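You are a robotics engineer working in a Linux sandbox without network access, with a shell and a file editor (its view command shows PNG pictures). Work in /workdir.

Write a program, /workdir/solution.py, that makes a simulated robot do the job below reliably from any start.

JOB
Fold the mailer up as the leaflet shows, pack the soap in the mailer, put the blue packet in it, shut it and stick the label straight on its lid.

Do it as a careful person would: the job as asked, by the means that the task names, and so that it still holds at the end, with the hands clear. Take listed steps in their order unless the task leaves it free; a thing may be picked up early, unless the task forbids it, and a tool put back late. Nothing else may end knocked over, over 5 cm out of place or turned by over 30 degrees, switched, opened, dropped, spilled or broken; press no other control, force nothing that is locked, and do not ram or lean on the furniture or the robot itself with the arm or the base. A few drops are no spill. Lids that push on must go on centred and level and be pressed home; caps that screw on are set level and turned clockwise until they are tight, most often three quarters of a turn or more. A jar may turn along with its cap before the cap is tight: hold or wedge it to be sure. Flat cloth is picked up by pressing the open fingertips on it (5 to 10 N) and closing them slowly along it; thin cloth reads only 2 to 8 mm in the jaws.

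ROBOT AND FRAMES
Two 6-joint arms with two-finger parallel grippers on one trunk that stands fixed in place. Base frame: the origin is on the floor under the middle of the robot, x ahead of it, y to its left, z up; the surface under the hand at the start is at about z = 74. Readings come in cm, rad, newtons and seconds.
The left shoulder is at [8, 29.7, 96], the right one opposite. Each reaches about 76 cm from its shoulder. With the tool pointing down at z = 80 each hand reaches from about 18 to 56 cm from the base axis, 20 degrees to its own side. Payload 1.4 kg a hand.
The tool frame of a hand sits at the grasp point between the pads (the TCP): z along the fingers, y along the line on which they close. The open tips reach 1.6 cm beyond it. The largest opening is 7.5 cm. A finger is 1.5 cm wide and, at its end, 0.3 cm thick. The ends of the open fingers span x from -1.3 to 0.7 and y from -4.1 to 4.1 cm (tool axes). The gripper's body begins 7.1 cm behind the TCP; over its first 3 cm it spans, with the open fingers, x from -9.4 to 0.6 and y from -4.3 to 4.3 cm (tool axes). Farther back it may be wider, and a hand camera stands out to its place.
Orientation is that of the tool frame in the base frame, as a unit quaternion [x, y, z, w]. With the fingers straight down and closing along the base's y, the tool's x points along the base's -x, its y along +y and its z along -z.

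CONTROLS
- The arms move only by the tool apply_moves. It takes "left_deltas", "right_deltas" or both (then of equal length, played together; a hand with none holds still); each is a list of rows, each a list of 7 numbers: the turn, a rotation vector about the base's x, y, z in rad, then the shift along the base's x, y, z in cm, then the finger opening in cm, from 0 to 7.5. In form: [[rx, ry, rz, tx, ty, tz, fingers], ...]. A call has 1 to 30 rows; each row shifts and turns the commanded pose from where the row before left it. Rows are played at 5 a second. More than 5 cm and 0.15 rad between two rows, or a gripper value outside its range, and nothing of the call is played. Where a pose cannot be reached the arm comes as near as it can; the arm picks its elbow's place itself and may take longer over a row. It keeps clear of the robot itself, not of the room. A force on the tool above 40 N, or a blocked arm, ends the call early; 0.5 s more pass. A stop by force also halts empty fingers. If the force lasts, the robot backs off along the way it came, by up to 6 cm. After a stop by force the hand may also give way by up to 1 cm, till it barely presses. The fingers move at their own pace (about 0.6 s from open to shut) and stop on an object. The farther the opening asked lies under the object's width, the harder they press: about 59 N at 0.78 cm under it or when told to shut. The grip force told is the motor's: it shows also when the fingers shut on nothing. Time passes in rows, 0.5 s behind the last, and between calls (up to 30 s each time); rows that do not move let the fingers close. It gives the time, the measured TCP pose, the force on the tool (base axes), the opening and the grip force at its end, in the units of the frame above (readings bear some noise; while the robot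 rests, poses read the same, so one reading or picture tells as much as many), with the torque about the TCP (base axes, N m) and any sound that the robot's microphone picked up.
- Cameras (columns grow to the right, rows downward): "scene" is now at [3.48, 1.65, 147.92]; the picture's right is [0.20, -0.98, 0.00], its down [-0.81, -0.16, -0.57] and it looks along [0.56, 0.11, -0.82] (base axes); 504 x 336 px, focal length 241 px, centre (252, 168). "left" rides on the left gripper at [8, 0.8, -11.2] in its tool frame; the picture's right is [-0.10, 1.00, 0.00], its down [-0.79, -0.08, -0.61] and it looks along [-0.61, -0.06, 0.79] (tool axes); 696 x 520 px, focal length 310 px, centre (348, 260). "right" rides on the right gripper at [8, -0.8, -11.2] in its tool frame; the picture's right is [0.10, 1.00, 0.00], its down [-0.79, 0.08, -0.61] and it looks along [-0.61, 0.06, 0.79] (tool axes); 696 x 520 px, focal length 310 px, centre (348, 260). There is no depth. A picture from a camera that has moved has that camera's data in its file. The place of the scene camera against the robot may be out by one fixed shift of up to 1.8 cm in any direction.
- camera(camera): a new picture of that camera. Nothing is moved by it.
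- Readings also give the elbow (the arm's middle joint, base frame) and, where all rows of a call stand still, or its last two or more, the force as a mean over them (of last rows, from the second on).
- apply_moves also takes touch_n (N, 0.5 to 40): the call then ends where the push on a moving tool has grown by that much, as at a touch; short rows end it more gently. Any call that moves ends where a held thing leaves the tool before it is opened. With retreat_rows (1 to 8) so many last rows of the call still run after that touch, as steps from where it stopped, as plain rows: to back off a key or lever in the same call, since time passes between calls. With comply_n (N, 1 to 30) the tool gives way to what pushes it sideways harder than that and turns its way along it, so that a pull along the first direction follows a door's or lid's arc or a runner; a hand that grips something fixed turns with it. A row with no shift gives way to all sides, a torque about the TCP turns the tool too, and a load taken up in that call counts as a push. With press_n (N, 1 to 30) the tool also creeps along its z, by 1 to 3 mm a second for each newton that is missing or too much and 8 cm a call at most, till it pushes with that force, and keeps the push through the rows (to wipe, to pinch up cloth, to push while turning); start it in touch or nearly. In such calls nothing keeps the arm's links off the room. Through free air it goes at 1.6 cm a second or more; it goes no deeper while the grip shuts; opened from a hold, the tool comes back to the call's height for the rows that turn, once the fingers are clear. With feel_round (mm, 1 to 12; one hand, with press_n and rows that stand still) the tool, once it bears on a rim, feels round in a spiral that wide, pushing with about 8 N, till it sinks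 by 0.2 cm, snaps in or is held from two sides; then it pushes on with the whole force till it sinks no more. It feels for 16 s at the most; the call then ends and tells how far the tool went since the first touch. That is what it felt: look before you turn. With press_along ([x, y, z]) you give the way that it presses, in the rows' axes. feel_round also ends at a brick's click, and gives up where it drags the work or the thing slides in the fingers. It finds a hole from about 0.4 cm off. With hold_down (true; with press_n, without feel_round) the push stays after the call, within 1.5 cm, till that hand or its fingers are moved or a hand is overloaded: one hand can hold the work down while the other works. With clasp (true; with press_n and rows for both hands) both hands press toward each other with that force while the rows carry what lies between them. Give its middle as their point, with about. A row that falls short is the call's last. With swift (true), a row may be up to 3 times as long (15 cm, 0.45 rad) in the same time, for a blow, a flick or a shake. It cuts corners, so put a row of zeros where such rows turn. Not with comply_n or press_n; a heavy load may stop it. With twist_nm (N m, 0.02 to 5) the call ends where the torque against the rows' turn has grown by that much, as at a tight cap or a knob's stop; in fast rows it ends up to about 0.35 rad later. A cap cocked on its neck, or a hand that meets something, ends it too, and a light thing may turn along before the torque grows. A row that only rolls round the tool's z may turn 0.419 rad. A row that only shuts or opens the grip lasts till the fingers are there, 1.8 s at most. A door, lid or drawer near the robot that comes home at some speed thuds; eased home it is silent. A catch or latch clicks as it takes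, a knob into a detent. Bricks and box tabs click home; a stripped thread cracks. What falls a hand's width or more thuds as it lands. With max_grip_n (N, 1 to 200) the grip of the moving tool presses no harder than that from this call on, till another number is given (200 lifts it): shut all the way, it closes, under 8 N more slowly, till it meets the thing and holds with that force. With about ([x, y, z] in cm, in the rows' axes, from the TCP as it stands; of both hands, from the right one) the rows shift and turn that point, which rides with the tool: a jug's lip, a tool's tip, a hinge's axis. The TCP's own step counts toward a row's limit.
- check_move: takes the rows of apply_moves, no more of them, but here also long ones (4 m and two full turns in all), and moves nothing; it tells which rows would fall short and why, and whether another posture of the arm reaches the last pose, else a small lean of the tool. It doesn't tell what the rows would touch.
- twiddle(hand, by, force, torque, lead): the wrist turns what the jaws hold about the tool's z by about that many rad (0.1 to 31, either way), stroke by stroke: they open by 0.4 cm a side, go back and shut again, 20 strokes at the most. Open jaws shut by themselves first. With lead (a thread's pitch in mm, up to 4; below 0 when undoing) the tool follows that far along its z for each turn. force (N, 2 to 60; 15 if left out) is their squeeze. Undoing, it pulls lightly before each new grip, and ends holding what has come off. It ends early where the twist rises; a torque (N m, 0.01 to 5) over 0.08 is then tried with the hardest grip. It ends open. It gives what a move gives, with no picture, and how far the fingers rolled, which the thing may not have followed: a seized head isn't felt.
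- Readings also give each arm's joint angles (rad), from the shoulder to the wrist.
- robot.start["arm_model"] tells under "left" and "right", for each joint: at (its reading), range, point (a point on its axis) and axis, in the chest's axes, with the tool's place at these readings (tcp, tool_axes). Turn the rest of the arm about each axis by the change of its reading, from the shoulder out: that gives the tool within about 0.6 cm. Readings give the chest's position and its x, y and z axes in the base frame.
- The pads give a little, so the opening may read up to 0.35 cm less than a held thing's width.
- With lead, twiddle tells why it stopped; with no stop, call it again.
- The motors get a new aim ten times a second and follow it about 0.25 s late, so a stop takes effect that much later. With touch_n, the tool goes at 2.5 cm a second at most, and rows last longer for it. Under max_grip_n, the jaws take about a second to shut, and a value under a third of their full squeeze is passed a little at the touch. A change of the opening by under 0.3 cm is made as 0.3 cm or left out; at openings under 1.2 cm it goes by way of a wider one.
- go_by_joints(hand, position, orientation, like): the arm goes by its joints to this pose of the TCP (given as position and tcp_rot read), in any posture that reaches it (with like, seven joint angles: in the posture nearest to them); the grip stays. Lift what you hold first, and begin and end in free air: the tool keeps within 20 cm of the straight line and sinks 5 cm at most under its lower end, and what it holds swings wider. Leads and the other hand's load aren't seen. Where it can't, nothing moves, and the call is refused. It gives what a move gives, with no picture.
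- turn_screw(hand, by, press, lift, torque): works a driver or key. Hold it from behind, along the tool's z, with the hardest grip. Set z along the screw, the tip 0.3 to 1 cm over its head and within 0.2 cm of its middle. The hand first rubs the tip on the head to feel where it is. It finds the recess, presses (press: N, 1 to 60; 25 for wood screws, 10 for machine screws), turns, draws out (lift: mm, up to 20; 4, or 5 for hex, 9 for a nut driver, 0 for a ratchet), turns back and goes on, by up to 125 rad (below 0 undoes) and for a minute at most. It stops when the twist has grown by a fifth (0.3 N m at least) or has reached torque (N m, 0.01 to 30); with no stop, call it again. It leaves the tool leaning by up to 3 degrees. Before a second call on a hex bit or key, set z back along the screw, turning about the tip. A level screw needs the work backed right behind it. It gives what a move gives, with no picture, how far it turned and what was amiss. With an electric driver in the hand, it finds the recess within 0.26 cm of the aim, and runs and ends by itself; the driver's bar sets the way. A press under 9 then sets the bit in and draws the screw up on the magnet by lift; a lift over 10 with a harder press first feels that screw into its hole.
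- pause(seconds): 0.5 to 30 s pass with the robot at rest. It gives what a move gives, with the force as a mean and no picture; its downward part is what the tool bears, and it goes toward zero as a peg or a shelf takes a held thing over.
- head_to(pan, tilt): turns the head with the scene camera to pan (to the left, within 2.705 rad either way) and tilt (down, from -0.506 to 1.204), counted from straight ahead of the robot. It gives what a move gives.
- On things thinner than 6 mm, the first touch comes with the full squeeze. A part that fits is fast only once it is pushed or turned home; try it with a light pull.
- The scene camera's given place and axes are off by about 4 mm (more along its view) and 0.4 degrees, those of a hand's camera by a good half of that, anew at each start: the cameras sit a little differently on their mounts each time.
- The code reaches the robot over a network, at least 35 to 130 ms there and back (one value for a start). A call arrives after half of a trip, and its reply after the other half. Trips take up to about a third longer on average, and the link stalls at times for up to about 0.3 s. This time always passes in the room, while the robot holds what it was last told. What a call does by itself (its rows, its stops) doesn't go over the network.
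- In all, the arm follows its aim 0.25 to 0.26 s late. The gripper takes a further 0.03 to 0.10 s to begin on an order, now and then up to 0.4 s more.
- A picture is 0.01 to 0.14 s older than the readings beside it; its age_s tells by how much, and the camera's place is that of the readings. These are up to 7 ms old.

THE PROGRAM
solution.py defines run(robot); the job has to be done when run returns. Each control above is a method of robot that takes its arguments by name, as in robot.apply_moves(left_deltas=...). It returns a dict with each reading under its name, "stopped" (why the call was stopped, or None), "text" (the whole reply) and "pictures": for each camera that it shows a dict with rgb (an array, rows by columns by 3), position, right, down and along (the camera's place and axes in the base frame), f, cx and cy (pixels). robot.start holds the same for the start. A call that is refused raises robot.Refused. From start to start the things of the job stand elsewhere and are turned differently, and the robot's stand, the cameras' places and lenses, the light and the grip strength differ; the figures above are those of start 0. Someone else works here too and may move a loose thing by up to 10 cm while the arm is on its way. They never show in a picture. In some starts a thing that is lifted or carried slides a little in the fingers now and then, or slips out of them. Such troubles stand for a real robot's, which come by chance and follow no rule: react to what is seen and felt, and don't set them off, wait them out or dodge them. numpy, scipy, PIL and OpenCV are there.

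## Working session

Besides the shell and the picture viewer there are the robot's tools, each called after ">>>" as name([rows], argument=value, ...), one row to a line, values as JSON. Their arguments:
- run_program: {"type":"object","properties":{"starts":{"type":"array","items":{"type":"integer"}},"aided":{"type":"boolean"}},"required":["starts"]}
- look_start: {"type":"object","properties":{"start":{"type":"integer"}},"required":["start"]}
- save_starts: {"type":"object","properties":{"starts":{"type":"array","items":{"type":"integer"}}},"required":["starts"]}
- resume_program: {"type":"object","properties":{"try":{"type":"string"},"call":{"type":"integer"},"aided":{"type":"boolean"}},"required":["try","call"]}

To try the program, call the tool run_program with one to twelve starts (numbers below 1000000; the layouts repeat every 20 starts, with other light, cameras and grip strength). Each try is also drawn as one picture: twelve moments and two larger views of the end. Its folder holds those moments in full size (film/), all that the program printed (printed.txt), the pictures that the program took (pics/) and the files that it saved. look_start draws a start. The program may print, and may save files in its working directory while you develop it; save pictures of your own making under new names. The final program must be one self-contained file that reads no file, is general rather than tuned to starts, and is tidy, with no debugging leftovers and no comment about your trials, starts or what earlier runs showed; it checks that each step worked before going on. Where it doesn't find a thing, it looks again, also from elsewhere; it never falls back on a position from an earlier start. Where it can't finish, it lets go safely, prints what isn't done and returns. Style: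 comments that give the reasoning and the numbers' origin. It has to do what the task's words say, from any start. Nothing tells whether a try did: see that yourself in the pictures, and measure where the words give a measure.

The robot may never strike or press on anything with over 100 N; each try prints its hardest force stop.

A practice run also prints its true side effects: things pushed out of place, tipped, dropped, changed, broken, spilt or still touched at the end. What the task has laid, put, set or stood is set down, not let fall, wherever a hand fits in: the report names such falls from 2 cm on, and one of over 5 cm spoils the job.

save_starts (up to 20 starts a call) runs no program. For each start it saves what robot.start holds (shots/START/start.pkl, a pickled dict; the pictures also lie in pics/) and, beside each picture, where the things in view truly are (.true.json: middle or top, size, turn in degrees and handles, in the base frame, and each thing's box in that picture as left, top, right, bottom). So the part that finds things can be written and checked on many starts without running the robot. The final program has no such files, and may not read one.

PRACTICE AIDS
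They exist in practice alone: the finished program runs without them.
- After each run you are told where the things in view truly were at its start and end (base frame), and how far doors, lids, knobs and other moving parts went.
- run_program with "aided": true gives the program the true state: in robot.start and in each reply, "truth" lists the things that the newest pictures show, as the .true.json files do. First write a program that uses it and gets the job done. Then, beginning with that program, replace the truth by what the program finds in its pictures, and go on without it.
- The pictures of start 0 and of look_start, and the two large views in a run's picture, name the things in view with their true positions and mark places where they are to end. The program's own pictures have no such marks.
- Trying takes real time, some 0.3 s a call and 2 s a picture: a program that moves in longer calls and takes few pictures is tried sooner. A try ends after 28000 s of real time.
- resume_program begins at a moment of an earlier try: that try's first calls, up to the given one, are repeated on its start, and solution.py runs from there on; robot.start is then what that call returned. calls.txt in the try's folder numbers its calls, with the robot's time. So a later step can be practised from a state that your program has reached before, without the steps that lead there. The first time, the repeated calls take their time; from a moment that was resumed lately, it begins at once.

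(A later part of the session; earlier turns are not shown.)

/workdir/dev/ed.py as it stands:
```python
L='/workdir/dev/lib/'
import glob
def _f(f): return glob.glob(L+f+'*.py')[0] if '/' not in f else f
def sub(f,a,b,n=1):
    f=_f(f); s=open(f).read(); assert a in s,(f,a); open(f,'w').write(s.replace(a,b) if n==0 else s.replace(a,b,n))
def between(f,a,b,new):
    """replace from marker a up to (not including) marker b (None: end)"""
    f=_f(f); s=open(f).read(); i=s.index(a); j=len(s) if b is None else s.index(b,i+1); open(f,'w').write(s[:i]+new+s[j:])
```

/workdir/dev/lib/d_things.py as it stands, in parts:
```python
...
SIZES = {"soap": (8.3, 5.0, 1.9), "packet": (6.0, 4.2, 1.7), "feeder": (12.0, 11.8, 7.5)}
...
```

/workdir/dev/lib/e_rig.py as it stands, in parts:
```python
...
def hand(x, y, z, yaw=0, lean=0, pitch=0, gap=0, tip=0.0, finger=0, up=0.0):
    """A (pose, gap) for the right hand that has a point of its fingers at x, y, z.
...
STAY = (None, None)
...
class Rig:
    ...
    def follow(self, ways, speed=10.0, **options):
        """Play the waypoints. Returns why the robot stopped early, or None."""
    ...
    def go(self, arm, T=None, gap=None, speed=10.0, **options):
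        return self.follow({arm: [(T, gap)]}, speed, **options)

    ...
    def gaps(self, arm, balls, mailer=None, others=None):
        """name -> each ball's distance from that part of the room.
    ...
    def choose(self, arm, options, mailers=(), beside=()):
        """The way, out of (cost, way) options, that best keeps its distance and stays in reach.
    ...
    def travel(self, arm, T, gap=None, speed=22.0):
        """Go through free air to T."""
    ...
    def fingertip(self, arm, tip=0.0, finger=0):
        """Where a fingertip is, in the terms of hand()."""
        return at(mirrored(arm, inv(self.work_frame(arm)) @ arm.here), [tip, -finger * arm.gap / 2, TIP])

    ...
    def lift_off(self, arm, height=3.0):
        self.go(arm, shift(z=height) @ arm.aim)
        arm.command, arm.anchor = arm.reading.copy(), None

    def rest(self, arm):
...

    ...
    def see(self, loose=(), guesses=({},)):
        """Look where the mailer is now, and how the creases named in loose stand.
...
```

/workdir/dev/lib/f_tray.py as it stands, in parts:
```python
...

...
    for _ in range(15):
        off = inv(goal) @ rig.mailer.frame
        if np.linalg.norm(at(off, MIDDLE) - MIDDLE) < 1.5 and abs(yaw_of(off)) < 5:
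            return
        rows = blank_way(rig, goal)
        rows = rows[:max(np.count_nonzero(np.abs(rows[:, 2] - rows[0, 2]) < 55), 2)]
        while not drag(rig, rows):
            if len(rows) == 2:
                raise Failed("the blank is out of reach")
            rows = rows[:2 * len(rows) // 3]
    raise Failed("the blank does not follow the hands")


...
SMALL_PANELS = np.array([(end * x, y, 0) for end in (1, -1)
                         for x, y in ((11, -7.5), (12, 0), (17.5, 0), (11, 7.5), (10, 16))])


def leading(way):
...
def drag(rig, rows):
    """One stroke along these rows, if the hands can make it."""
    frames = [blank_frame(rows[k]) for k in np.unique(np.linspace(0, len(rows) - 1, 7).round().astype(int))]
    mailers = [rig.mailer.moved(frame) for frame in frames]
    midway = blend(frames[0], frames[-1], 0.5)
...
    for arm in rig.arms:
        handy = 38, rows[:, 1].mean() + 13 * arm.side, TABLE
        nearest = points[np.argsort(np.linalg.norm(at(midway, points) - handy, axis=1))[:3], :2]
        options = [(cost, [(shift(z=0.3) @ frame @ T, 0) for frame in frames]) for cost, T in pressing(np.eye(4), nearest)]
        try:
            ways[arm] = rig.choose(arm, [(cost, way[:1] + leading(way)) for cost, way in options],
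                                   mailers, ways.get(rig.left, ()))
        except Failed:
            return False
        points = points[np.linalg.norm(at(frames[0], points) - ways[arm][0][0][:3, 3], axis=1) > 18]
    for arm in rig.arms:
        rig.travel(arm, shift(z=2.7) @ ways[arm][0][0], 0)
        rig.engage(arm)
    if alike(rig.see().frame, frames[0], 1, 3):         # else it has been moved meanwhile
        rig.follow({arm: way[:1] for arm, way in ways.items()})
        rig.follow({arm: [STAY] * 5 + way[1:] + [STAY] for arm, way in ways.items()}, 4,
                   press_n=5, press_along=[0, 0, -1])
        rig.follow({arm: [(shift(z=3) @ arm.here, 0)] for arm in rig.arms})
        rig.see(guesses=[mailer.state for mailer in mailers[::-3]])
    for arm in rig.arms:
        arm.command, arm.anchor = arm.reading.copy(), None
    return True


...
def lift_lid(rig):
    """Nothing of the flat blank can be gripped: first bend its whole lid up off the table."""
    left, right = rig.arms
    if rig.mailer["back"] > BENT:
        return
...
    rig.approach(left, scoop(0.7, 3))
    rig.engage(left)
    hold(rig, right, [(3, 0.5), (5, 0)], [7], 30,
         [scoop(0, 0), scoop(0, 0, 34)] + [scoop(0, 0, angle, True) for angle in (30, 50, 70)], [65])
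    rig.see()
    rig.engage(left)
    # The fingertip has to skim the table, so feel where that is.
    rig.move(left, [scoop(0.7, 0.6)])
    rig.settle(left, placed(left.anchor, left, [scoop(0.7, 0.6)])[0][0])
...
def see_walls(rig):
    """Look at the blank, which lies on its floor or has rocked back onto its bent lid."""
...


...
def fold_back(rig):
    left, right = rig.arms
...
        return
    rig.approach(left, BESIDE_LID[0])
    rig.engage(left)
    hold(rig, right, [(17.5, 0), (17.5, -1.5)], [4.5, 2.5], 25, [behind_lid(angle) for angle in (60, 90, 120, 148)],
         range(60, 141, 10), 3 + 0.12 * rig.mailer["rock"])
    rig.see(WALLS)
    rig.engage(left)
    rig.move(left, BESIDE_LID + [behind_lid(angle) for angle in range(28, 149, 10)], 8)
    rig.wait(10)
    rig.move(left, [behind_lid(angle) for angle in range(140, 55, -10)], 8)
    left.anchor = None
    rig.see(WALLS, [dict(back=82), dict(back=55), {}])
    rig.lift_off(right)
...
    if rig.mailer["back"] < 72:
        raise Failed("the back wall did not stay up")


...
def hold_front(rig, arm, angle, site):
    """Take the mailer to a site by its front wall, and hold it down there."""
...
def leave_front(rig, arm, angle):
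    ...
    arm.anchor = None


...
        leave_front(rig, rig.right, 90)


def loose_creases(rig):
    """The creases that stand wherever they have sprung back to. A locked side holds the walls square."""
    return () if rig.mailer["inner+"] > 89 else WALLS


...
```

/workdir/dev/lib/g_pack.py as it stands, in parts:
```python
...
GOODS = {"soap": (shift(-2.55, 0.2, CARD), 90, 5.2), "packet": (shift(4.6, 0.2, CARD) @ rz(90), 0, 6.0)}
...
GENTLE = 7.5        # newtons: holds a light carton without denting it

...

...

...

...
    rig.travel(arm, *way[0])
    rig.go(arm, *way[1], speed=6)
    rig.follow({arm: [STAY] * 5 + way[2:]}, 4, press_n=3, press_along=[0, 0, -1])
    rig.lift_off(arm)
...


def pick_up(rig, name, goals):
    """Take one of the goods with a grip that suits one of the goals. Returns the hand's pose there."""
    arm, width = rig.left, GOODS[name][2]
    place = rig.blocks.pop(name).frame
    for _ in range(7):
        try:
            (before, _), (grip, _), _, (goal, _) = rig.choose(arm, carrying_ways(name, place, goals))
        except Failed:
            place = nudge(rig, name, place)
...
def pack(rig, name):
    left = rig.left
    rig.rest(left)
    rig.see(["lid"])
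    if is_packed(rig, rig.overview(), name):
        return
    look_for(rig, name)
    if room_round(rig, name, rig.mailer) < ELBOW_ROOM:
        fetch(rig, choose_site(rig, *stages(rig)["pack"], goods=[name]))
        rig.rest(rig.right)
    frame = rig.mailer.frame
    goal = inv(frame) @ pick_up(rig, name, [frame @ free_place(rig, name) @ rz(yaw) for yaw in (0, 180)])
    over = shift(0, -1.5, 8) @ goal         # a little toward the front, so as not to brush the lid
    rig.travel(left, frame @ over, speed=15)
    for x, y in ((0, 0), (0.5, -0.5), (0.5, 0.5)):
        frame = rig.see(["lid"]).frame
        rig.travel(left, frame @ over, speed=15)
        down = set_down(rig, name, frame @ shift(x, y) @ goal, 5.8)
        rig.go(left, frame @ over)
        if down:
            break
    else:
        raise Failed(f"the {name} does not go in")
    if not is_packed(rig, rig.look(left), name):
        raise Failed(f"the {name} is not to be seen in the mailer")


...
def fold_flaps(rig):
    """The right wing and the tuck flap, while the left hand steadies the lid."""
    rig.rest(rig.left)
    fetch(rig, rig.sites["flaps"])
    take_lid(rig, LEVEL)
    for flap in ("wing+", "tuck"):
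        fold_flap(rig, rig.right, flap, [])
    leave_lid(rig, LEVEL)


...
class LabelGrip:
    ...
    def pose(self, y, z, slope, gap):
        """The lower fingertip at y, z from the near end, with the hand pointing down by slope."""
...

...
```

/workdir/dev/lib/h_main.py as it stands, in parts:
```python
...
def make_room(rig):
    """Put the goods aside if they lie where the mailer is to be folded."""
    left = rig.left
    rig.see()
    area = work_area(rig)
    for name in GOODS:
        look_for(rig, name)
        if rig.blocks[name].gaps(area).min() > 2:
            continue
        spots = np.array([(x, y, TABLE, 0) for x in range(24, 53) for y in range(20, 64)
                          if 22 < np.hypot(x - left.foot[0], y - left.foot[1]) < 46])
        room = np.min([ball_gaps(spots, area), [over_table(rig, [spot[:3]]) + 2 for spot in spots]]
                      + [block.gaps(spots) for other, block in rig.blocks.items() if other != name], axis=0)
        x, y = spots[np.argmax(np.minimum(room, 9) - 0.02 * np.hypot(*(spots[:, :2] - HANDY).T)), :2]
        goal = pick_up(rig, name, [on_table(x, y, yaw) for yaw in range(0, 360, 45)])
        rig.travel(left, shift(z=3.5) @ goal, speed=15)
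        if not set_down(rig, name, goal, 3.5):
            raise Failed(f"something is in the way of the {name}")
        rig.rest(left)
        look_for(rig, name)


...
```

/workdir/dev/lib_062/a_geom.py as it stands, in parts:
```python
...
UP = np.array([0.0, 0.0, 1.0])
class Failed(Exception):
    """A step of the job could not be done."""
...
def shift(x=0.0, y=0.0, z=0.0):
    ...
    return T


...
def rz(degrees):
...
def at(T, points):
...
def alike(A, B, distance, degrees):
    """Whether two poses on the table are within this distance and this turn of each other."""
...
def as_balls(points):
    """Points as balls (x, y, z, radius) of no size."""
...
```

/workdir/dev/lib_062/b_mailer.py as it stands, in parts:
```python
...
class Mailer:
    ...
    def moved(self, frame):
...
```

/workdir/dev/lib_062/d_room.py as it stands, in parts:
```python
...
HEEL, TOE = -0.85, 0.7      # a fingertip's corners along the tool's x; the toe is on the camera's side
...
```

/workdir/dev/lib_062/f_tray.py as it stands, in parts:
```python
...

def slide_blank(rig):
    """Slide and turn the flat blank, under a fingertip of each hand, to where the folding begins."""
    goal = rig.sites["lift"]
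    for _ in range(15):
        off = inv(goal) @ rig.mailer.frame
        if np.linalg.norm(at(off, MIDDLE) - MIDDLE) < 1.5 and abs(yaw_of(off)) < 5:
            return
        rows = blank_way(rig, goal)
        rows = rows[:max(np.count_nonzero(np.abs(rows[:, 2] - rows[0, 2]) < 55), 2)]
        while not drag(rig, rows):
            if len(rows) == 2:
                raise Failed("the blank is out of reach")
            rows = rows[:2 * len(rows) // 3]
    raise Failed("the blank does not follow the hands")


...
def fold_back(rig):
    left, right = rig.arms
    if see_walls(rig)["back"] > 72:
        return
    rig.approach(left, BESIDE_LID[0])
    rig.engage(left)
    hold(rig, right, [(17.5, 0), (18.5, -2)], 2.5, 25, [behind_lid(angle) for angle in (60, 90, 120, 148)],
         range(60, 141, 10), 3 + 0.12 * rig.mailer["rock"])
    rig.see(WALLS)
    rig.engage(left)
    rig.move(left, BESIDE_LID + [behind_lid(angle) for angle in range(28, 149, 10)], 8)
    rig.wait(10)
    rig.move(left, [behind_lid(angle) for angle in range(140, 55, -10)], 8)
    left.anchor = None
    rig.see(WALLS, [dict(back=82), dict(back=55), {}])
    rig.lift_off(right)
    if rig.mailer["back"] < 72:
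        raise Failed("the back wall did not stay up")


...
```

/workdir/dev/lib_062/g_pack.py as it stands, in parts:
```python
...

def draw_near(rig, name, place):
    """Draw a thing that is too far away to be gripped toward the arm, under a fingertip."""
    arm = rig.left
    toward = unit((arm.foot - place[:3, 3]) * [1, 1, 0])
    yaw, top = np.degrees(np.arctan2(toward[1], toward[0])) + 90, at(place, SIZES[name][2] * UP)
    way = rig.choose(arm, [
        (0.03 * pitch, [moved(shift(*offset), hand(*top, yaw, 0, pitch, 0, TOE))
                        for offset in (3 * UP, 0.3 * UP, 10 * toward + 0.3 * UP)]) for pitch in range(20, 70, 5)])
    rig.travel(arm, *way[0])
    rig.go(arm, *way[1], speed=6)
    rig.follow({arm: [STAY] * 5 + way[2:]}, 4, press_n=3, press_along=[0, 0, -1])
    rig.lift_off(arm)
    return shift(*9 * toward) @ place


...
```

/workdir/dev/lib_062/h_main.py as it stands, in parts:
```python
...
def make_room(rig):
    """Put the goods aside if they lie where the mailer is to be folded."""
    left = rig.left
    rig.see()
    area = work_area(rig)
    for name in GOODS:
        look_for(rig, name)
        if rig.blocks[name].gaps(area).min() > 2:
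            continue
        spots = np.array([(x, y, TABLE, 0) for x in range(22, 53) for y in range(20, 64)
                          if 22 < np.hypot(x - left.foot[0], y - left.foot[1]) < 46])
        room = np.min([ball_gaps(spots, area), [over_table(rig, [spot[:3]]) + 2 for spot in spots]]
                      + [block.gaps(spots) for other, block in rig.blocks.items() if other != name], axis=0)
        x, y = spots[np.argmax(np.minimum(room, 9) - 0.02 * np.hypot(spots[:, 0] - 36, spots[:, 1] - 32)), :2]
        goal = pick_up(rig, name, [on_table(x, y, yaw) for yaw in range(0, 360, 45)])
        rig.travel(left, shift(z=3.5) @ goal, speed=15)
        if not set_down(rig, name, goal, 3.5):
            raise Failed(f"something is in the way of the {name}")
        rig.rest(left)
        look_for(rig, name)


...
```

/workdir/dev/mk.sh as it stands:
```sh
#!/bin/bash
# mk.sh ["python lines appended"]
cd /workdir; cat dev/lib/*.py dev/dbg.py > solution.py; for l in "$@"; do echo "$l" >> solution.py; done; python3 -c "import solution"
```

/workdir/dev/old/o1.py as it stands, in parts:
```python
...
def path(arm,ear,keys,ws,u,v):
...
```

```bash
cd /workdir && cat > /tmp/e.py <<'EOF'
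import sys; sys.path.insert(0,'/workdir/dev')
from ed import *
sub('f_','''def slide_blank(rig):
    """Slide and turn the flat blank, under a fingertip of each hand, to where the folding begins."""
    goal = rig.sites["lift"]
''','''def slide_blank(rig, goal):
    """Slide and turn the blank to goal, under a fingertip of each hand."""
''')
sub('f_','    slide_blank(rig)\n','    slide_blank(rig, rig.sites["lift"])\n')
sub('f_','''    ways, points = {}, SMALL_PANELS
''','''    ways, points = {}, SMALL_PANELS[(SMALL_PANELS[:, 1] == 0) | (rig.mailer["front"] < 45)]     # those that lie flat
''')
sub('f_','''    if see_walls(rig)["back"] > 72:
        return
    if rig.mailer["rock"] < 3:      # else it has not been pushed about yet
        fetch(rig, rig.sites["walls"], 84)
''','''    if not alike(see_walls(rig).frame, rig.sites["walls"], 3, 8):
        slide_blank(rig, rig.sites["walls"])
    if rig.mailer["back"] > 72:
        return
''')
sub('f_','''    if rig.mailer["back"] < 72:
        raise Failed("the back wall did not stay up")''','''    if not alike(rig.mailer.frame, rig.sites["walls"], 3, 8):
        raise Failed("the blank slid away under the hand")
    if rig.mailer["back"] < 72:
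        raise Failed("the back wall did not stay up")''')
between('f_','def fetch(rig','def loose_creases','''def fetch(rig, site):
    """Have the right hand bring the folded tray to a site, unless it lies there."""
    if not alike(rig.see().frame, site, 1.5, 6):
        hold_front(rig, rig.right, 90, site)
        leave_front(rig, rig.right, 90)


''')
sub('g_','''    rig.see()
    fetch(rig, rig.sites["flaps"])''','''    fetch(rig, rig.sites["flaps"])''')
sub('g_','''goods=[name]))
''','''goods=[name]))
        rig.rest(rig.right)
''')
between('g_','def draw_near','def pick_up','''def nudge(rig, name, place):
    """Slide a thing that lies too far off or too near to be gripped, under a fingertip. Returns its new pose."""
    arm, top = rig.left, at(place, SIZES[name][2] * UP)

    def merit(step):
        balls = as_balls(top + np.outer([0.6, 1], step))
        room = min(gap.min() for other, gap in rig.gaps(arm, balls).items() if other != "table")
        return 3 * min(room, 5) - np.linalg.norm((top + step)[:2] - HANDY)

    step = max((at(rz(yaw), [10, 0, 0]) for yaw in range(0, 360, 15)), key=merit)
    way = rig.choose(arm, [(0.03 * pitch, [moved(shift(*offset), hand(*top, yaw, 0, pitch, 0, TOE))
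                                           for offset in (3 * UP, 0.3 * UP, step + 0.3 * UP)])
                           for yaw in range(-180, 180, 15) for pitch in range(10, 70, 5)])
    rig.travel(arm, *way[0])
    rig.go(arm, *way[1], speed=6)
    rig.follow({arm: [STAY] * 5 + way[2:]}, 4, press_n=3, press_along=[0, 0, -1])
    rig.lift_off(arm)
    return shift(*0.9 * step) @ place


''')
sub('g_','draw_near(','nudge(')
sub('g_','''GENTLE = 7.5 ''','''HANDY = (38, 34)    # where the left hand can grip a thing however it is turned
GENTLE = 7.5 ''')
sub('h_','np.hypot(spots[:, 0] - 36, spots[:, 1] - 32)','np.hypot(*(spots[:, :2] - HANDY).T)')
sub('h_','for x in range(22, 53)','for x in range(24, 53)')
EOF
python3 /tmp/e.py && grep -n 'def frame' -A8 dev/lib/b_mailer.py; dev/rs 62:77:3 68:77:3b 67:63:9b TRIES=2 "PATCH=lambda rig: globals().update(UNTIL=3 if rig.mailer['back']<80 else 9)"
```

```text
68:    def frame(self):
69-        return on_table(self["x"], self["y"], self["yaw"])
70-
71-    def placements(self):
72-        """For each panel, the pose that takes flat-blank coordinates to the room."""
73-        placed = {}
74-        for name, (parent, hinge, _) in PANELS.items():
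75-            if parent is None:
76-                placed[name] = self.frame @ shift(y=WALL_Y) @ rx(-max(self["rock"], 0)) @ shift(y=-WALL_Y)
062_start77 126
068_start77 144
067_start63 389
```

>>> resume_program(try="068_start77", call=144, aided=true)

```text
start 77: the program ran to its end; ended at 320 s after 2 calls; force stops 0; side effects: none; picture: runs/070_start77/film.png
truly, at the start (base frame, cm): mailer middle [29.0, 12.3, 74.1], turned -71.0 degrees; soap middle [48.9, 42.1, 74.9], turned -27.0 degrees; mailer inside top [29.4, 12.4, 74.3], turned -71.0 degrees; blue packet middle [38.9, 35.6, 74.8], turned -82.0 degrees; label middle [36.7, -18.0, 81.5], turned -58.0 degrees; mailer right front ear middle [25.4, -0.8, 74.1], turned to -0.0 degrees (shut 90.0, open 0.0); mailer right outer wall middle [32.9, 0.9, 74.1], turned to -0.0 degrees (shut 90.0, open 0.0); mailer right wall top middle [33.8, -1.9, 74.1], turned to -0.0 degrees (shut 90.0, open 0.0); mailer right inner wall middle [34.8, -4.7, 74.1], turned to 0.0 degrees (shut 90.0, open 0.0); mailer front wall middle [21.6, 9.8, 74.1], turned to 0.0 degrees (shut 90.0, open 0.0); mailer right back ear middle [39.9, 4.1, 74.1], turned to 0.0 degrees (shut 90.0, open 0.0); label feeder middle [40.6, -15.6, 77.7], turned -58.0 degrees; mailer left back ear middle [32.7, 25.3, 74.1], turned to 0.0 degrees (shut 90.0, open 0.0); mailer left wall top middle [24.2, 26.5, 74.1], turned to -0.0 degrees (shut 90.0, open 0.0); mailer left outer wall middle [25.2, 23.6, 74.1], turned to -0.0 degrees (shut 90.0, open 0.0); mailer left inner wall middle [23.3, 29.2, 74.1], turned to -0.0 degrees (shut 90.0, open 0.0)
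truly, at the end (base frame, cm): mailer middle [25.6, 13.6, 74.2], turned -73.0 degrees; soap middle [29.1, 45.5, 74.9], turned -45.0 degrees; mailer inside top [25.9, 13.7, 74.3], turned -73.0 degrees; blue packet middle [39.1, 51.5, 74.8], turned -135.0 degrees; label middle [36.7, -18.0, 81.5], turned -58.0 degrees; bottle cap middle [33.7, -65.5, 75.1], turned 90.0 degrees; folded red t-shirt middle [36.9, 70.5, 77.1], turned -89.0 degrees; mailer left lid wing middle [31.6, 26.1, 83.6], turned to 0.0 degrees (shut 90.0, open 0.0); mailer left inner wall middle [20.2, 30.7, 74.2], turned to 0.0 degrees (shut 90.0, open 0.0); folded red t-shirt middle [37.2, 71.0, 75.0], turned -91.0 degrees; refill bottle middle [42.7, -71.5, 80.9], turned 4.0 degrees; mailer left wall top middle [21.1, 27.9, 74.2], turned to 0.0 degrees (shut 90.0, open 0.0); mailer left back ear middle [28.1, 26.2, 76.4], turned to 0.0 degrees (shut 90.0, open 0.0); mailer left outer wall middle [22.0, 25.1, 74.2], turned to 0.1 degrees (shut 90.0, open 0.0); mailer tuck flap middle [37.4, 17.3, 90.2], turned to 1.2 degrees (shut 90.0, open 0.0); refill bottle middle [51.2, -71.5, 80.9], turned 51.0 degrees
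truly, parts that move: mailer right front ear turns from 90 (shut) to 0 (open) degrees: -0 at the start, -0 to -0 on the way, -0 at the end; mailer right outer wall turns from 90 (shut) to 0 (open) degrees: -0 at the start, -0 to -0 on the way, -0 at the end; mailer right wall top turns from 90 (shut) to 0 (open) degrees: -0 at the start, -0 to -0 on the way, -0 at the end; mailer right inner wall turns from 90 (shut) to 0 (open) degrees: 0 at the start, 0 to 0 on the way, 0 at the end; mailer front wall turns from 90 (shut) to 0 (open) degrees: 0 at the start, 0 to 0 on the way, 0 at the end; mailer right back ear turns from 90 (shut) to 0 (open) degrees: 0 at the start, 0 to 0 on the way, 0 at the end; mailer left back ear turns from 90 (shut) to 0 (open) degrees: 0 at the start, 0 to 0 on the way, 0 at the end; mailer left wall top turns from 90 (shut) to 0 (open) degrees: -0 at the start, -0 to -0 on the way, 0 at the end
```

```bash
cd /workdir; dev/lg 77 3 130
```

```text
STEP 3 folding the back wall call 144 t=314 real=0
   SEE see_walls:2 145s x=24.5(-1.0) y=13.7(+0.1) yaw=-73(-0.2) front=73 back=65 rock=0(+0) mis=0.001 0s | x=25.6 y=13.6 yaw=-73 s
!! TROUBLE 3 the blank is out of reach ['fold_back', 'slide_blank'] x=25.6 y=13.6 yaw=-72.8
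STEP 3 folding the back wall call 145 t=314 real=6
   SEE see_walls:2 146s x=24.5(-1.1) y=13.7(+0.1) yaw=-73(-0.1) front=73 back=65 rock=0(+0) mis=0.001 0s |
!! TROUBLE 3 the blank is out of reach ['fold_back', 'slide_blank'] x=25.6 y=13.6 yaw=-72.8
GAVE UP
```

```bash
cd /workdir && cat > /tmp/e.py <<'EOF'
import sys; sys.path.insert(0,'/workdir/dev')
from ed import *
sub('f_','''    ways, points = {}, SMALL_PANELS[(SMALL_PANELS[:, 1] == 0) | (rig.mailer["front"] < 45)]     # those that lie flat
''','''    ways, points = {}, SMALL_PANELS if rig.mailer["front"] < 45 else BETWEEN_WALLS
''')
sub('f_','''(11, 7.5), (10, 16))])
''','''(11, 7.5), (10, 16))])
BETWEEN_WALLS = np.array([(x, 0, 0) for x in (-17.5, -12, -2, 2, 12, 17.5)])
''')
EOF
python3 /tmp/e.py;  dev/rs 62:77:3 68:77:3b 67:63:9b TRIES=2 "PATCH=lambda rig: globals().update(UNTIL=3 if rig.mailer['back']<80 else 9)"
```

```text
062_start77 126
068_start77 144
067_start63 389
```

>>> resume_program(try="068_start77", call=144, aided=true)

```text
start 77: the program ran to its end; ended at 417 s after 46 calls; force stops 0; side effects: none; picture: runs/071_start77/film.png
truly, at the start (base frame, cm): mailer middle [29.0, 12.3, 74.1], turned -71.0 degrees; soap middle [48.9, 42.1, 74.9], turned -27.0 degrees; mailer inside top [29.4, 12.4, 74.3], turned -71.0 degrees; blue packet middle [38.9, 35.6, 74.8], turned -82.0 degrees; label middle [36.7, -18.0, 81.5], turned -58.0 degrees; mailer right front ear middle [25.4, -0.8, 74.1], turned to -0.0 degrees (shut 90.0, open 0.0); mailer right outer wall middle [32.9, 0.9, 74.1], turned to -0.0 degrees (shut 90.0, open 0.0); mailer right wall top middle [33.8, -1.9, 74.1], turned to -0.0 degrees (shut 90.0, open 0.0); mailer right inner wall middle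 [34.8, -4.7, 74.1], turned to 0.0 degrees (shut 90.0, open 0.0); mailer front wall middle [21.6, 9.8, 74.1], turned to 0.0 degrees (shut 90.0, open 0.0); mailer right back ear middle [39.9, 4.1, 74.1], turned to 0.0 degrees (shut 90.0, open 0.0); label feeder middle [40.6, -15.6, 77.7], turned -58.0 degrees; mailer left back ear middle [32.7, 25.3, 74.1], turned to 0.0 degrees (shut 90.0, open 0.0); mailer left wall top middle [24.2, 26.5, 74.1], turned to -0.0 degrees (shut 90.0, open 0.0); mailer left outer wall middle [25.2, 23.6, 74.1], turned to -0.0 degrees (shut 90.0, open 0.0); mailer left inner wall middle [23.3, 29.2, 74.1], turned to -0.0 degrees (shut 90.0, open 0.0)
truly, at the end (base frame, cm): mailer middle [28.9, 13.2, 74.2], turned -83.0 degrees; soap middle [29.1, 45.5, 74.9], turned -45.0 degrees; mailer inside top [29.3, 13.2, 74.3], turned -83.0 degrees; blue packet middle [39.1, 51.5, 74.8], turned -135.0 degrees; label middle [36.7, -18.0, 81.5], turned -58.0 degrees; mailer right inner wall middle [31.1, -4.6, 74.2], turned to 0.2 degrees (shut 90.0, open 0.0); mailer right wall top middle [30.8, -1.7, 74.2], turned to -0.2 degrees (shut 90.0, open 0.0); mailer right outer wall middle [30.4, 1.3, 74.2], turned to 0.0 degrees (shut 90.0, open 0.0); mailer right back ear middle [35.8, 2.7, 76.6], turned to -1.1 degrees (shut 90.0, open 0.0); mailer right front ear middle [24.9, 1.4, 76.6], turned to -1.2 degrees (shut 90.0, open 0.0); mailer left lid wing middle [33.8, 24.0, 84.5], turned to 0.0 degrees (shut 90.0, open 0.0); mailer tuck flap middle [35.6, 14.0, 91.6], turned to 1.2 degrees (shut 90.0, open 0.0); mailer lid middle [35.1, 14.0, 84.4], turned to 3.5 degrees (shut 90.0, open 0.0); mailer right lid wing middle [36.4, 3.9, 84.5],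 turned to -1.2 degrees (shut 90.0, open 0.0); label feeder middle [40.6, -15.6, 77.7], turned -58.0 degrees; mailer left back ear middle [33.0, 25.0, 76.6], turned to -1.1 degrees (shut 90.0, open 0.0)
truly, parts that move: mailer right front ear turns from 90 (shut) to 0 (open) degrees: -0 at the start, -1.2 to -0 on the way, -1.2 at the end; mailer right outer wall turns from 90 (shut) to 0 (open) degrees: -0 at the start, -0.1 to -0 on the way, 0 at the end; mailer right wall top turns from 90 (shut) to 0 (open) degrees: -0 at the start, -0.2 to -0 on the way, -0.2 at the end; mailer right inner wall turns from 90 (shut) to 0 (open) degrees: 0 at the start, 0 to 0.2 on the way, 0.2 at the end; mailer front wall turns from 90 (shut) to 0 (open) degrees: 0 at the start, 0 to 83.9 on the way, 83.8 at the end; mailer right back ear turns from 90 (shut) to 0 (open) degrees: 0 at the start, -7.9 to 0 on the way, -1.1 at the end; mailer left back ear turns from 90 (shut) to 0 (open) degrees: 0 at the start, -1.1 to 0 on the way, -1.1 at the end; mailer left wall top turns from 90 (shut) to 0 (open) degrees: -0 at the start, -0 to 0.1 on the way, 0.1 at the end
```

>>> resume_program(try="062_start77", call=126, aided=true)

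```text
start 77: the program ran to its end; ended at 310 s after 16 calls; force stops 0; side effects: none; picture: runs/072_start77/film.png
truly, at the start (base frame, cm): mailer middle [29.0, 12.3, 74.1], turned -71.0 degrees; soap middle [48.9, 42.1, 74.9], turned -27.0 degrees; mailer inside top [29.4, 12.4, 74.3], turned -71.0 degrees; blue packet middle [38.9, 35.6, 74.8], turned -82.0 degrees; label middle [36.7, -18.0, 81.5], turned -58.0 degrees; mailer right front ear middle [25.4, -0.8, 74.1], turned to -0.0 degrees (shut 90.0, open 0.0); mailer right outer wall middle [32.9, 0.9, 74.1], turned to -0.0 degrees (shut 90.0, open 0.0); mailer right wall top middle [33.8, -1.9, 74.1], turned to -0.0 degrees (shut 90.0, open 0.0); mailer right inner wall middle [34.8, -4.7, 74.1], turned to 0.0 degrees (shut 90.0, open 0.0); mailer front wall middle [21.6, 9.8, 74.1], turned to 0.0 degrees (shut 90.0, open 0.0); mailer right back ear middle [39.9, 4.1, 74.1], turned to 0.0 degrees (shut 90.0, open 0.0); label feeder middle [40.6, -15.6, 77.7], turned -58.0 degrees; mailer left back ear middle [32.7, 25.3, 74.1], turned to 0.0 degrees (shut 90.0, open 0.0); mailer left wall top middle [24.2, 26.5, 74.1], turned to -0.0 degrees (shut 90.0, open 0.0); mailer left outer wall middle [25.2, 23.6, 74.1], turned to -0.0 degrees (shut 90.0, open 0.0); mailer left inner wall middle [23.3, 29.2, 74.1], turned to -0.0 degrees (shut 90.0, open 0.0)
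truly, at the end (base frame, cm): mailer middle [29.5, 13.2, 74.2], turned -86.0 degrees; soap middle [29.1, 45.5, 74.9], turned -45.0 degrees; mailer inside top [29.9, 13.2, 74.3], turned -86.0 degrees; blue packet middle [39.1, 51.5, 74.8], turned -135.0 degrees; label middle [36.7, -18.0, 81.5], turned -58.0 degrees; mailer right inner wall middle [30.7, -4.7, 74.2], turned to 0.3 degrees (shut 90.0, open 0.0); mailer right wall top middle [30.5, -1.8, 74.2], turned to -0.3 degrees (shut 90.0, open 0.0); mailer right outer wall middle [30.3, 1.2, 74.2], turned to 0.0 degrees (shut 90.0, open 0.0); mailer right back ear middle [35.8, 2.4, 76.6], turned to -1.1 degrees (shut 90.0, open 0.0); mailer right front ear middle [24.8, 1.6, 76.6], turned to -1.2 degrees (shut 90.0, open 0.0); mailer left lid wing middle [35.1, 23.7, 84.4], turned to 0.0 degrees (shut 90.0, open 0.0); mailer tuck flap middle [36.4, 13.6, 91.6], turned to 1.2 degrees (shut 90.0, open 0.0); mailer lid middle [35.8, 13.6, 84.4], turned to 3.1 degrees (shut 90.0, open 0.0); mailer right lid wing middle [36.5, 3.5, 84.4], turned to 0.0 degrees (shut 90.0, open 0.0); label feeder middle [40.6, -15.6, 77.7], turned -58.0 degrees; mailer left back ear middle [34.3, 24.7, 76.6], turned to -1.1 degrees (shut 90.0, open 0.0)
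truly, parts that move: mailer right front ear turns from 90 (shut) to 0 (open) degrees: -0 at the start, -1.2 to -0 on the way, -1.2 at the end; mailer right outer wall turns from 90 (shut) to 0 (open) degrees: -0 at the start, -0 to 0.4 on the way, 0 at the end; mailer right wall top turns from 90 (shut) to 0 (open) degrees: -0 at the start, -0.3 to -0 on the way, -0.3 at the end; mailer right inner wall turns from 90 (shut) to 0 (open) degrees: 0 at the start, -0.1 to 0.4 on the way, 0.3 at the end; mailer front wall turns from 90 (shut) to 0 (open) degrees: 0 at the start, 0 to 84.3 on the way, 84.1 at the end; mailer right back ear turns from 90 (shut) to 0 (open) degrees: 0 at the start, -8.1 to 0 on the way, -1.1 at the end; mailer left back ear turns from 90 (shut) to 0 (open) degrees: 0 at the start, -8.1 to 0 on the way, -1.1 at the end; mailer left wall top turns from 90 (shut) to 0 (open) degrees: -0 at the start, -0 to -0 on the way, -0 at the end
```

```bash
cd /workdir; dev/lg 77 3 120 71;  dev/lg 77 3 120 72
```

```text
STEP 3 folding the back wall call 144 t=314 real=0
   SEE see_walls:2 145s x=24.5(-1.0) y=13.7(+0.1) yaw=-73(-0.2) front=73 back=65 rock=0(+0) mis=0.001 0s | x=25.6 y=13.6
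324 drag:17 travel L e-0.5,-0.3,0.2 | front=84 back=65
   SEE drag:19 150s,151l,152r x=24.6(-1.0) y=13.6(-0.1) yaw=-73(-0.4) mis=0.001 0s |
337 drag:21 follow L e-1.2,0.4,-0.3 F-3,0,4 R e0.7,1.5,-0.2 F1,3,5 | x=27.8 yaw=-79
338 drag:23 follow L e-0.0,0.0,-0.4 R e-0.1,-0.0,-1.1 | y=13.3
   SEE drag:24 156s,157l,158r x=26.7(-1.1) y=13.2(-0.0) yaw=-79(-0.2) floor=0 front=73(-11) back=65(+2) lid=0(-1) tuck=0
   SEE drag:19 162s,163r x=26.6(-1.1) y=13.2(-0.0) yaw=-79(-0.7) mis=0.001 0s |
363 drag:21 follow L e-0.6,-0.0,-0.3 F-3,-1,5 R e0.0,0.5,-0.2 F-1,1,5 | x=28.4 yaw=-81 back=62
364 drag:23 follow L e0.0,0.1,-0.4 R e0.1,-0.1,-0.5 |
   SEE drag:24 167s,168r x=27.3(-1.1) y=13.1(-0.1) yaw=-81(-0.3) floor=0 front=73 back=65 lid=0 tuck=0 fe+=0(+1) be+=0(+
   SEE drag:19 171s,172r x=27.3(-1.1) y=13.2(-0.0) yaw=-81(-0.3) mis=0.002 0s |
371 drag:21 follow L e-1.6,-0.0,-0.3 R e-0.0,0.5,-0.2 F-1,1,8 | x=28.9
372 drag:23 follow L e-0.0,-0.0,-0.5 R e-0.1,0.2,-0.6 |
   SEE drag:24 176s,177r x=27.8(-1.0) y=13.2(+0.0) yaw=-82(+0.5) floor=0 front=73 back=65 lid=0 tuck=0 fe+=0(+1) be+=0(+
386 hold:9 travel R | feeder=40.6,-15.6,77.7,-58,0
389 hold:11 press R F-1,-2,9 |
391 hold:11 press R e-0.2,-0.1,-0.5 F-1,-1,18 |
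393 hold:11 press R e-0.2,-0.1,-0.5 F-2,-3,27 |
   SEE fold_back:10 184s x=27.8(-1.1) y=13.2(+0.1) yaw=-83(-0.1) front=72 back=62(-0) mis=0.001 0s |
401 fold_back:12 move L F1,1,4 | lid=16 be+=-3
412 fold_back:13 wait | lid=14 be+=-8
416 fold_back:14 move L | yaw=-83 be+=-1 lid=4
   SEE fold_back:16 189s x=27.8(-1.1) y=13.2(+0.0) yaw=-83(+0.1) front=72 back=84 mis=0.001 0s |
417 fold_back:17 lift_off R e-0.2,-0.1,-1.3 |
DONE x=28.9 y=13.3 yaw=-83.0 back=62 front=84 lid=4
UNTIL call 190
END 417.1 real 106
STEP 3 folding the back wall call 126 t=265 real=0
   SEE see_walls:2 127s,128r x=28.7(-1.3) y=13.5(+0.3) yaw=-86(-0.4) front=82(-3) back=22(-2) rock=21(-3) mis=0.000 1s |
279 hold:9 travel R | feeder=40.6,-15.6,77.7,-58,0
281 hold:10 go R | x=29.6 tilt=1 z=0.1
283 hold:11 press R F0,-1,9 |
284 hold:11 press R e-0.3,-0.3,-0.4 F-1,-1,18 |
286 hold:11 press R e-0.3,-0.3,-0.5 F-2,-2,24 |
   SEE fold_back:10 136s x=28.5(-1.0) y=13.2(+0.1) yaw=-86(-0.5) front=76(-8) back=24 mis=0.000 0s | label=36.7,-18,81.5
294 fold_back:12 move L F2,1,4 | lid=16 be+=-3 be-=-3
305 fold_back:13 wait | lid=13 be+=-8 be-=-8
309 fold_back:14 move L | be+=-1 lid=3 be-=-1 back=82
   SEE fold_back:16 141s x=28.5(-1.1) y=13.2(+0.1) yaw=-86(-0.3) front=75 back=84(+2) mis=0.000 0s |
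310 fold_back:17 lift_off R e-0.3,-0.2,-1.4 |
DONE x=29.6 y=13.2 yaw=-86.0 back=82 front=84 lid=3
UNTIL call 142
END 310.2 real 61
```

>>> resume_program(try="067_start63", call=389, aided=true)

```text
start 63: the program ran to its end; ended at 840 s after 66 calls; force stops 0; side effects: none; picture: runs/073_start63/film.png
truly, at the start (base frame, cm): mailer middle [37.1, 0.1, 74.1], turned -84.0 degrees; soap middle [57.1, 25.3, 74.9], turned -99.0 degrees; mailer inside top [37.5, 0.1, 74.3], turned -84.0 degrees; blue packet middle [35.8, 36.7, 74.8], turned -66.0 degrees; label middle [54.3, -26.1, 81.5], turned -86.0 degrees; mailer left inner wall middle [35.2, 17.9, 74.1], turned to -0.0 degrees (shut 90.0, open 0.0); mailer left wall top middle [35.5, 15.0, 74.1], turned to -0.0 degrees (shut 90.0, open 0.0); mailer left outer wall middle [35.8, 12.0, 74.1], turned to -0.0 degrees (shut 90.0, open 0.0); mailer left front ear middle [28.3, 10.4, 74.1], turned to -0.0 degrees (shut 90.0, open 0.0); mailer left back ear middle [43.5, 12.1, 74.1], turned to 0.0 degrees (shut 90.0, open 0.0); mailer left lid wing middle [51.4, 11.8, 74.1], turned to 0.0 degrees (shut 90.0, open 0.0); mailer front wall middle [29.3, -0.7, 74.1], turned to 0.0 degrees (shut 90.0, open 0.0); mailer back wall middle [44.8, 0.9, 74.1], turned to -0.0 degrees (shut 90.0, open 0.0); mailer lid middle [52.4, 1.8, 74.1], turned to -0.0 degrees (shut 90.0, open 0.0); bottle cap middle [38.7, -80.5, 75.1], turned 90.0 degrees; label feeder middle [58.8, -25.8, 77.7], turned -86.0 degrees
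truly, at the end (base frame, cm): mailer middle [41.8, -3.6, 74.1], turned -53.0 degrees; soap middle [40.6, -1.4, 75.2], turned 126.0 degrees; mailer inside top [42.1, -3.3, 74.3], turned -53.0 degrees; blue packet middle [44.1, -7.5, 75.1], turned -145.0 degrees; label middle [54.3, -26.1, 81.5], turned -86.0 degrees; mailer right wall top middle [47.2, -10.8, 79.5], turned to 80.1 degrees (shut 90.0, open 0.0); mailer lid middle [46.2, -0.3, 84.4], turned to -1.7 degrees (shut 90.0, open 0.0); mailer right inner wall middle [46.9, -10.5, 77.0], turned to 99.0 degrees (shut 90.0, open 0.0); mailer right front ear middle [44.8, -12.6, 76.7], turned to 89.4 degrees (shut 90.0, open 0.0); mailer front wall middle [37.6, -6.7, 76.8], turned to 89.1 degrees (shut 90.0, open 0.0); mailer right outer wall middle [47.3, -11.1, 76.8], turned to 89.5 degrees (shut 90.0, open 0.0); mailer right lid wing middle [52.2, -8.4, 84.5], turned to 0.0 degrees (shut 90.0, open 0.0); mailer right back ear middle [49.5, -9.0, 76.7], turned to 89.4 degrees (shut 90.0, open 0.0); mailer back wall middle [46.0, -0.5, 76.8], turned to 88.9 degrees (shut 90.0, open 0.0); mailer tuck flap middle [46.4, -0.1, 91.7], turned to 1.1 degrees (shut 90.0, open 0.0); mailer left wall top middle [36.4, 3.7, 79.5], turned to 80.1 degrees (shut 90.0, open 0.0)
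truly, parts that move: mailer left inner wall turns from 90 (shut) to 0 (open) degrees: -0 at the start, -0 to 99 on the way, 99 at the end; mailer left wall top turns from 90 (shut) to 0 (open) degrees: -0 at the start, -0 to 80.1 on the way, 80.1 at the end; mailer left outer wall turns from 90 (shut) to 0 (open) degrees: -0 at the start, -0 to 89.5 on the way, 89.5 at the end; mailer left front ear turns from 90 (shut) to 0 (open) degrees: -0 at the start, -0 to 89.4 on the way, 89.4 at the end; mailer left back ear turns from 90 (shut) to 0 (open) degrees: 0 at the start, 0 to 89.4 on the way, 89.4 at the end; mailer left lid wing turns from 90 (shut) to 0 (open) degrees: 0 at the start, 0 to 0 on the way, 0 at the end; mailer front wall turns from 90 (shut) to 0 (open) degrees: 0 at the start, 0 to 90.3 on the way, 89.1 at the end; mailer back wall turns from 90 (shut) to 0 (open) degrees: -0 at the start, -0 to 89.5 on the way, 88.9 at the end
```

```bash
cd /workdir; dev/lg 63 9 120 | tail -12; dev/mk.sh; rm -rf dev/lib_074; cp -r dev/lib dev/lib_074
```

```text
830 pack:13 travel L g5.93 | packet=43.3,-8.2,82.9,-146,1
   SEE pack:15 446s,447l x=41.6(+0.3) y=-3.9(-0.2) yaw=-56(-0.8) lid=-3(-3) mis=0.000 0s |
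832 pack:16 travel L g5.93 | packet=42.9,-8,82.7,-146,1
833 set_down:3 settle L F-4,3,-1 g5.93 | packet=44,-7.6,81,-146,1
836 set_down:7 feel L g5.93 | x=41.7 soap=40.6,-1.5,75.2,126,0 packet=43.9,-7.6,75.6,-146,1
837 set_down:7 feel L g5.93 |
838 set_down:10 follow L | back=87 lid=-4 packet=44,-7.6,75.1,-146,0
839 set_down:12 go L | yaw=-53 lid=-2
   FIND goods packet 455l 0.74 [44.7 -8.  35. ] |
DONE x=41.7 y=-3.7 yaw=-53.3 back=87 be+=89 be-=89 front=90 fe+=89 fe-=89 inner+=99 inner-=99 rim+=80 rim-=80 side+=90 s
UNTIL call 455
END 840.2 real 123
```

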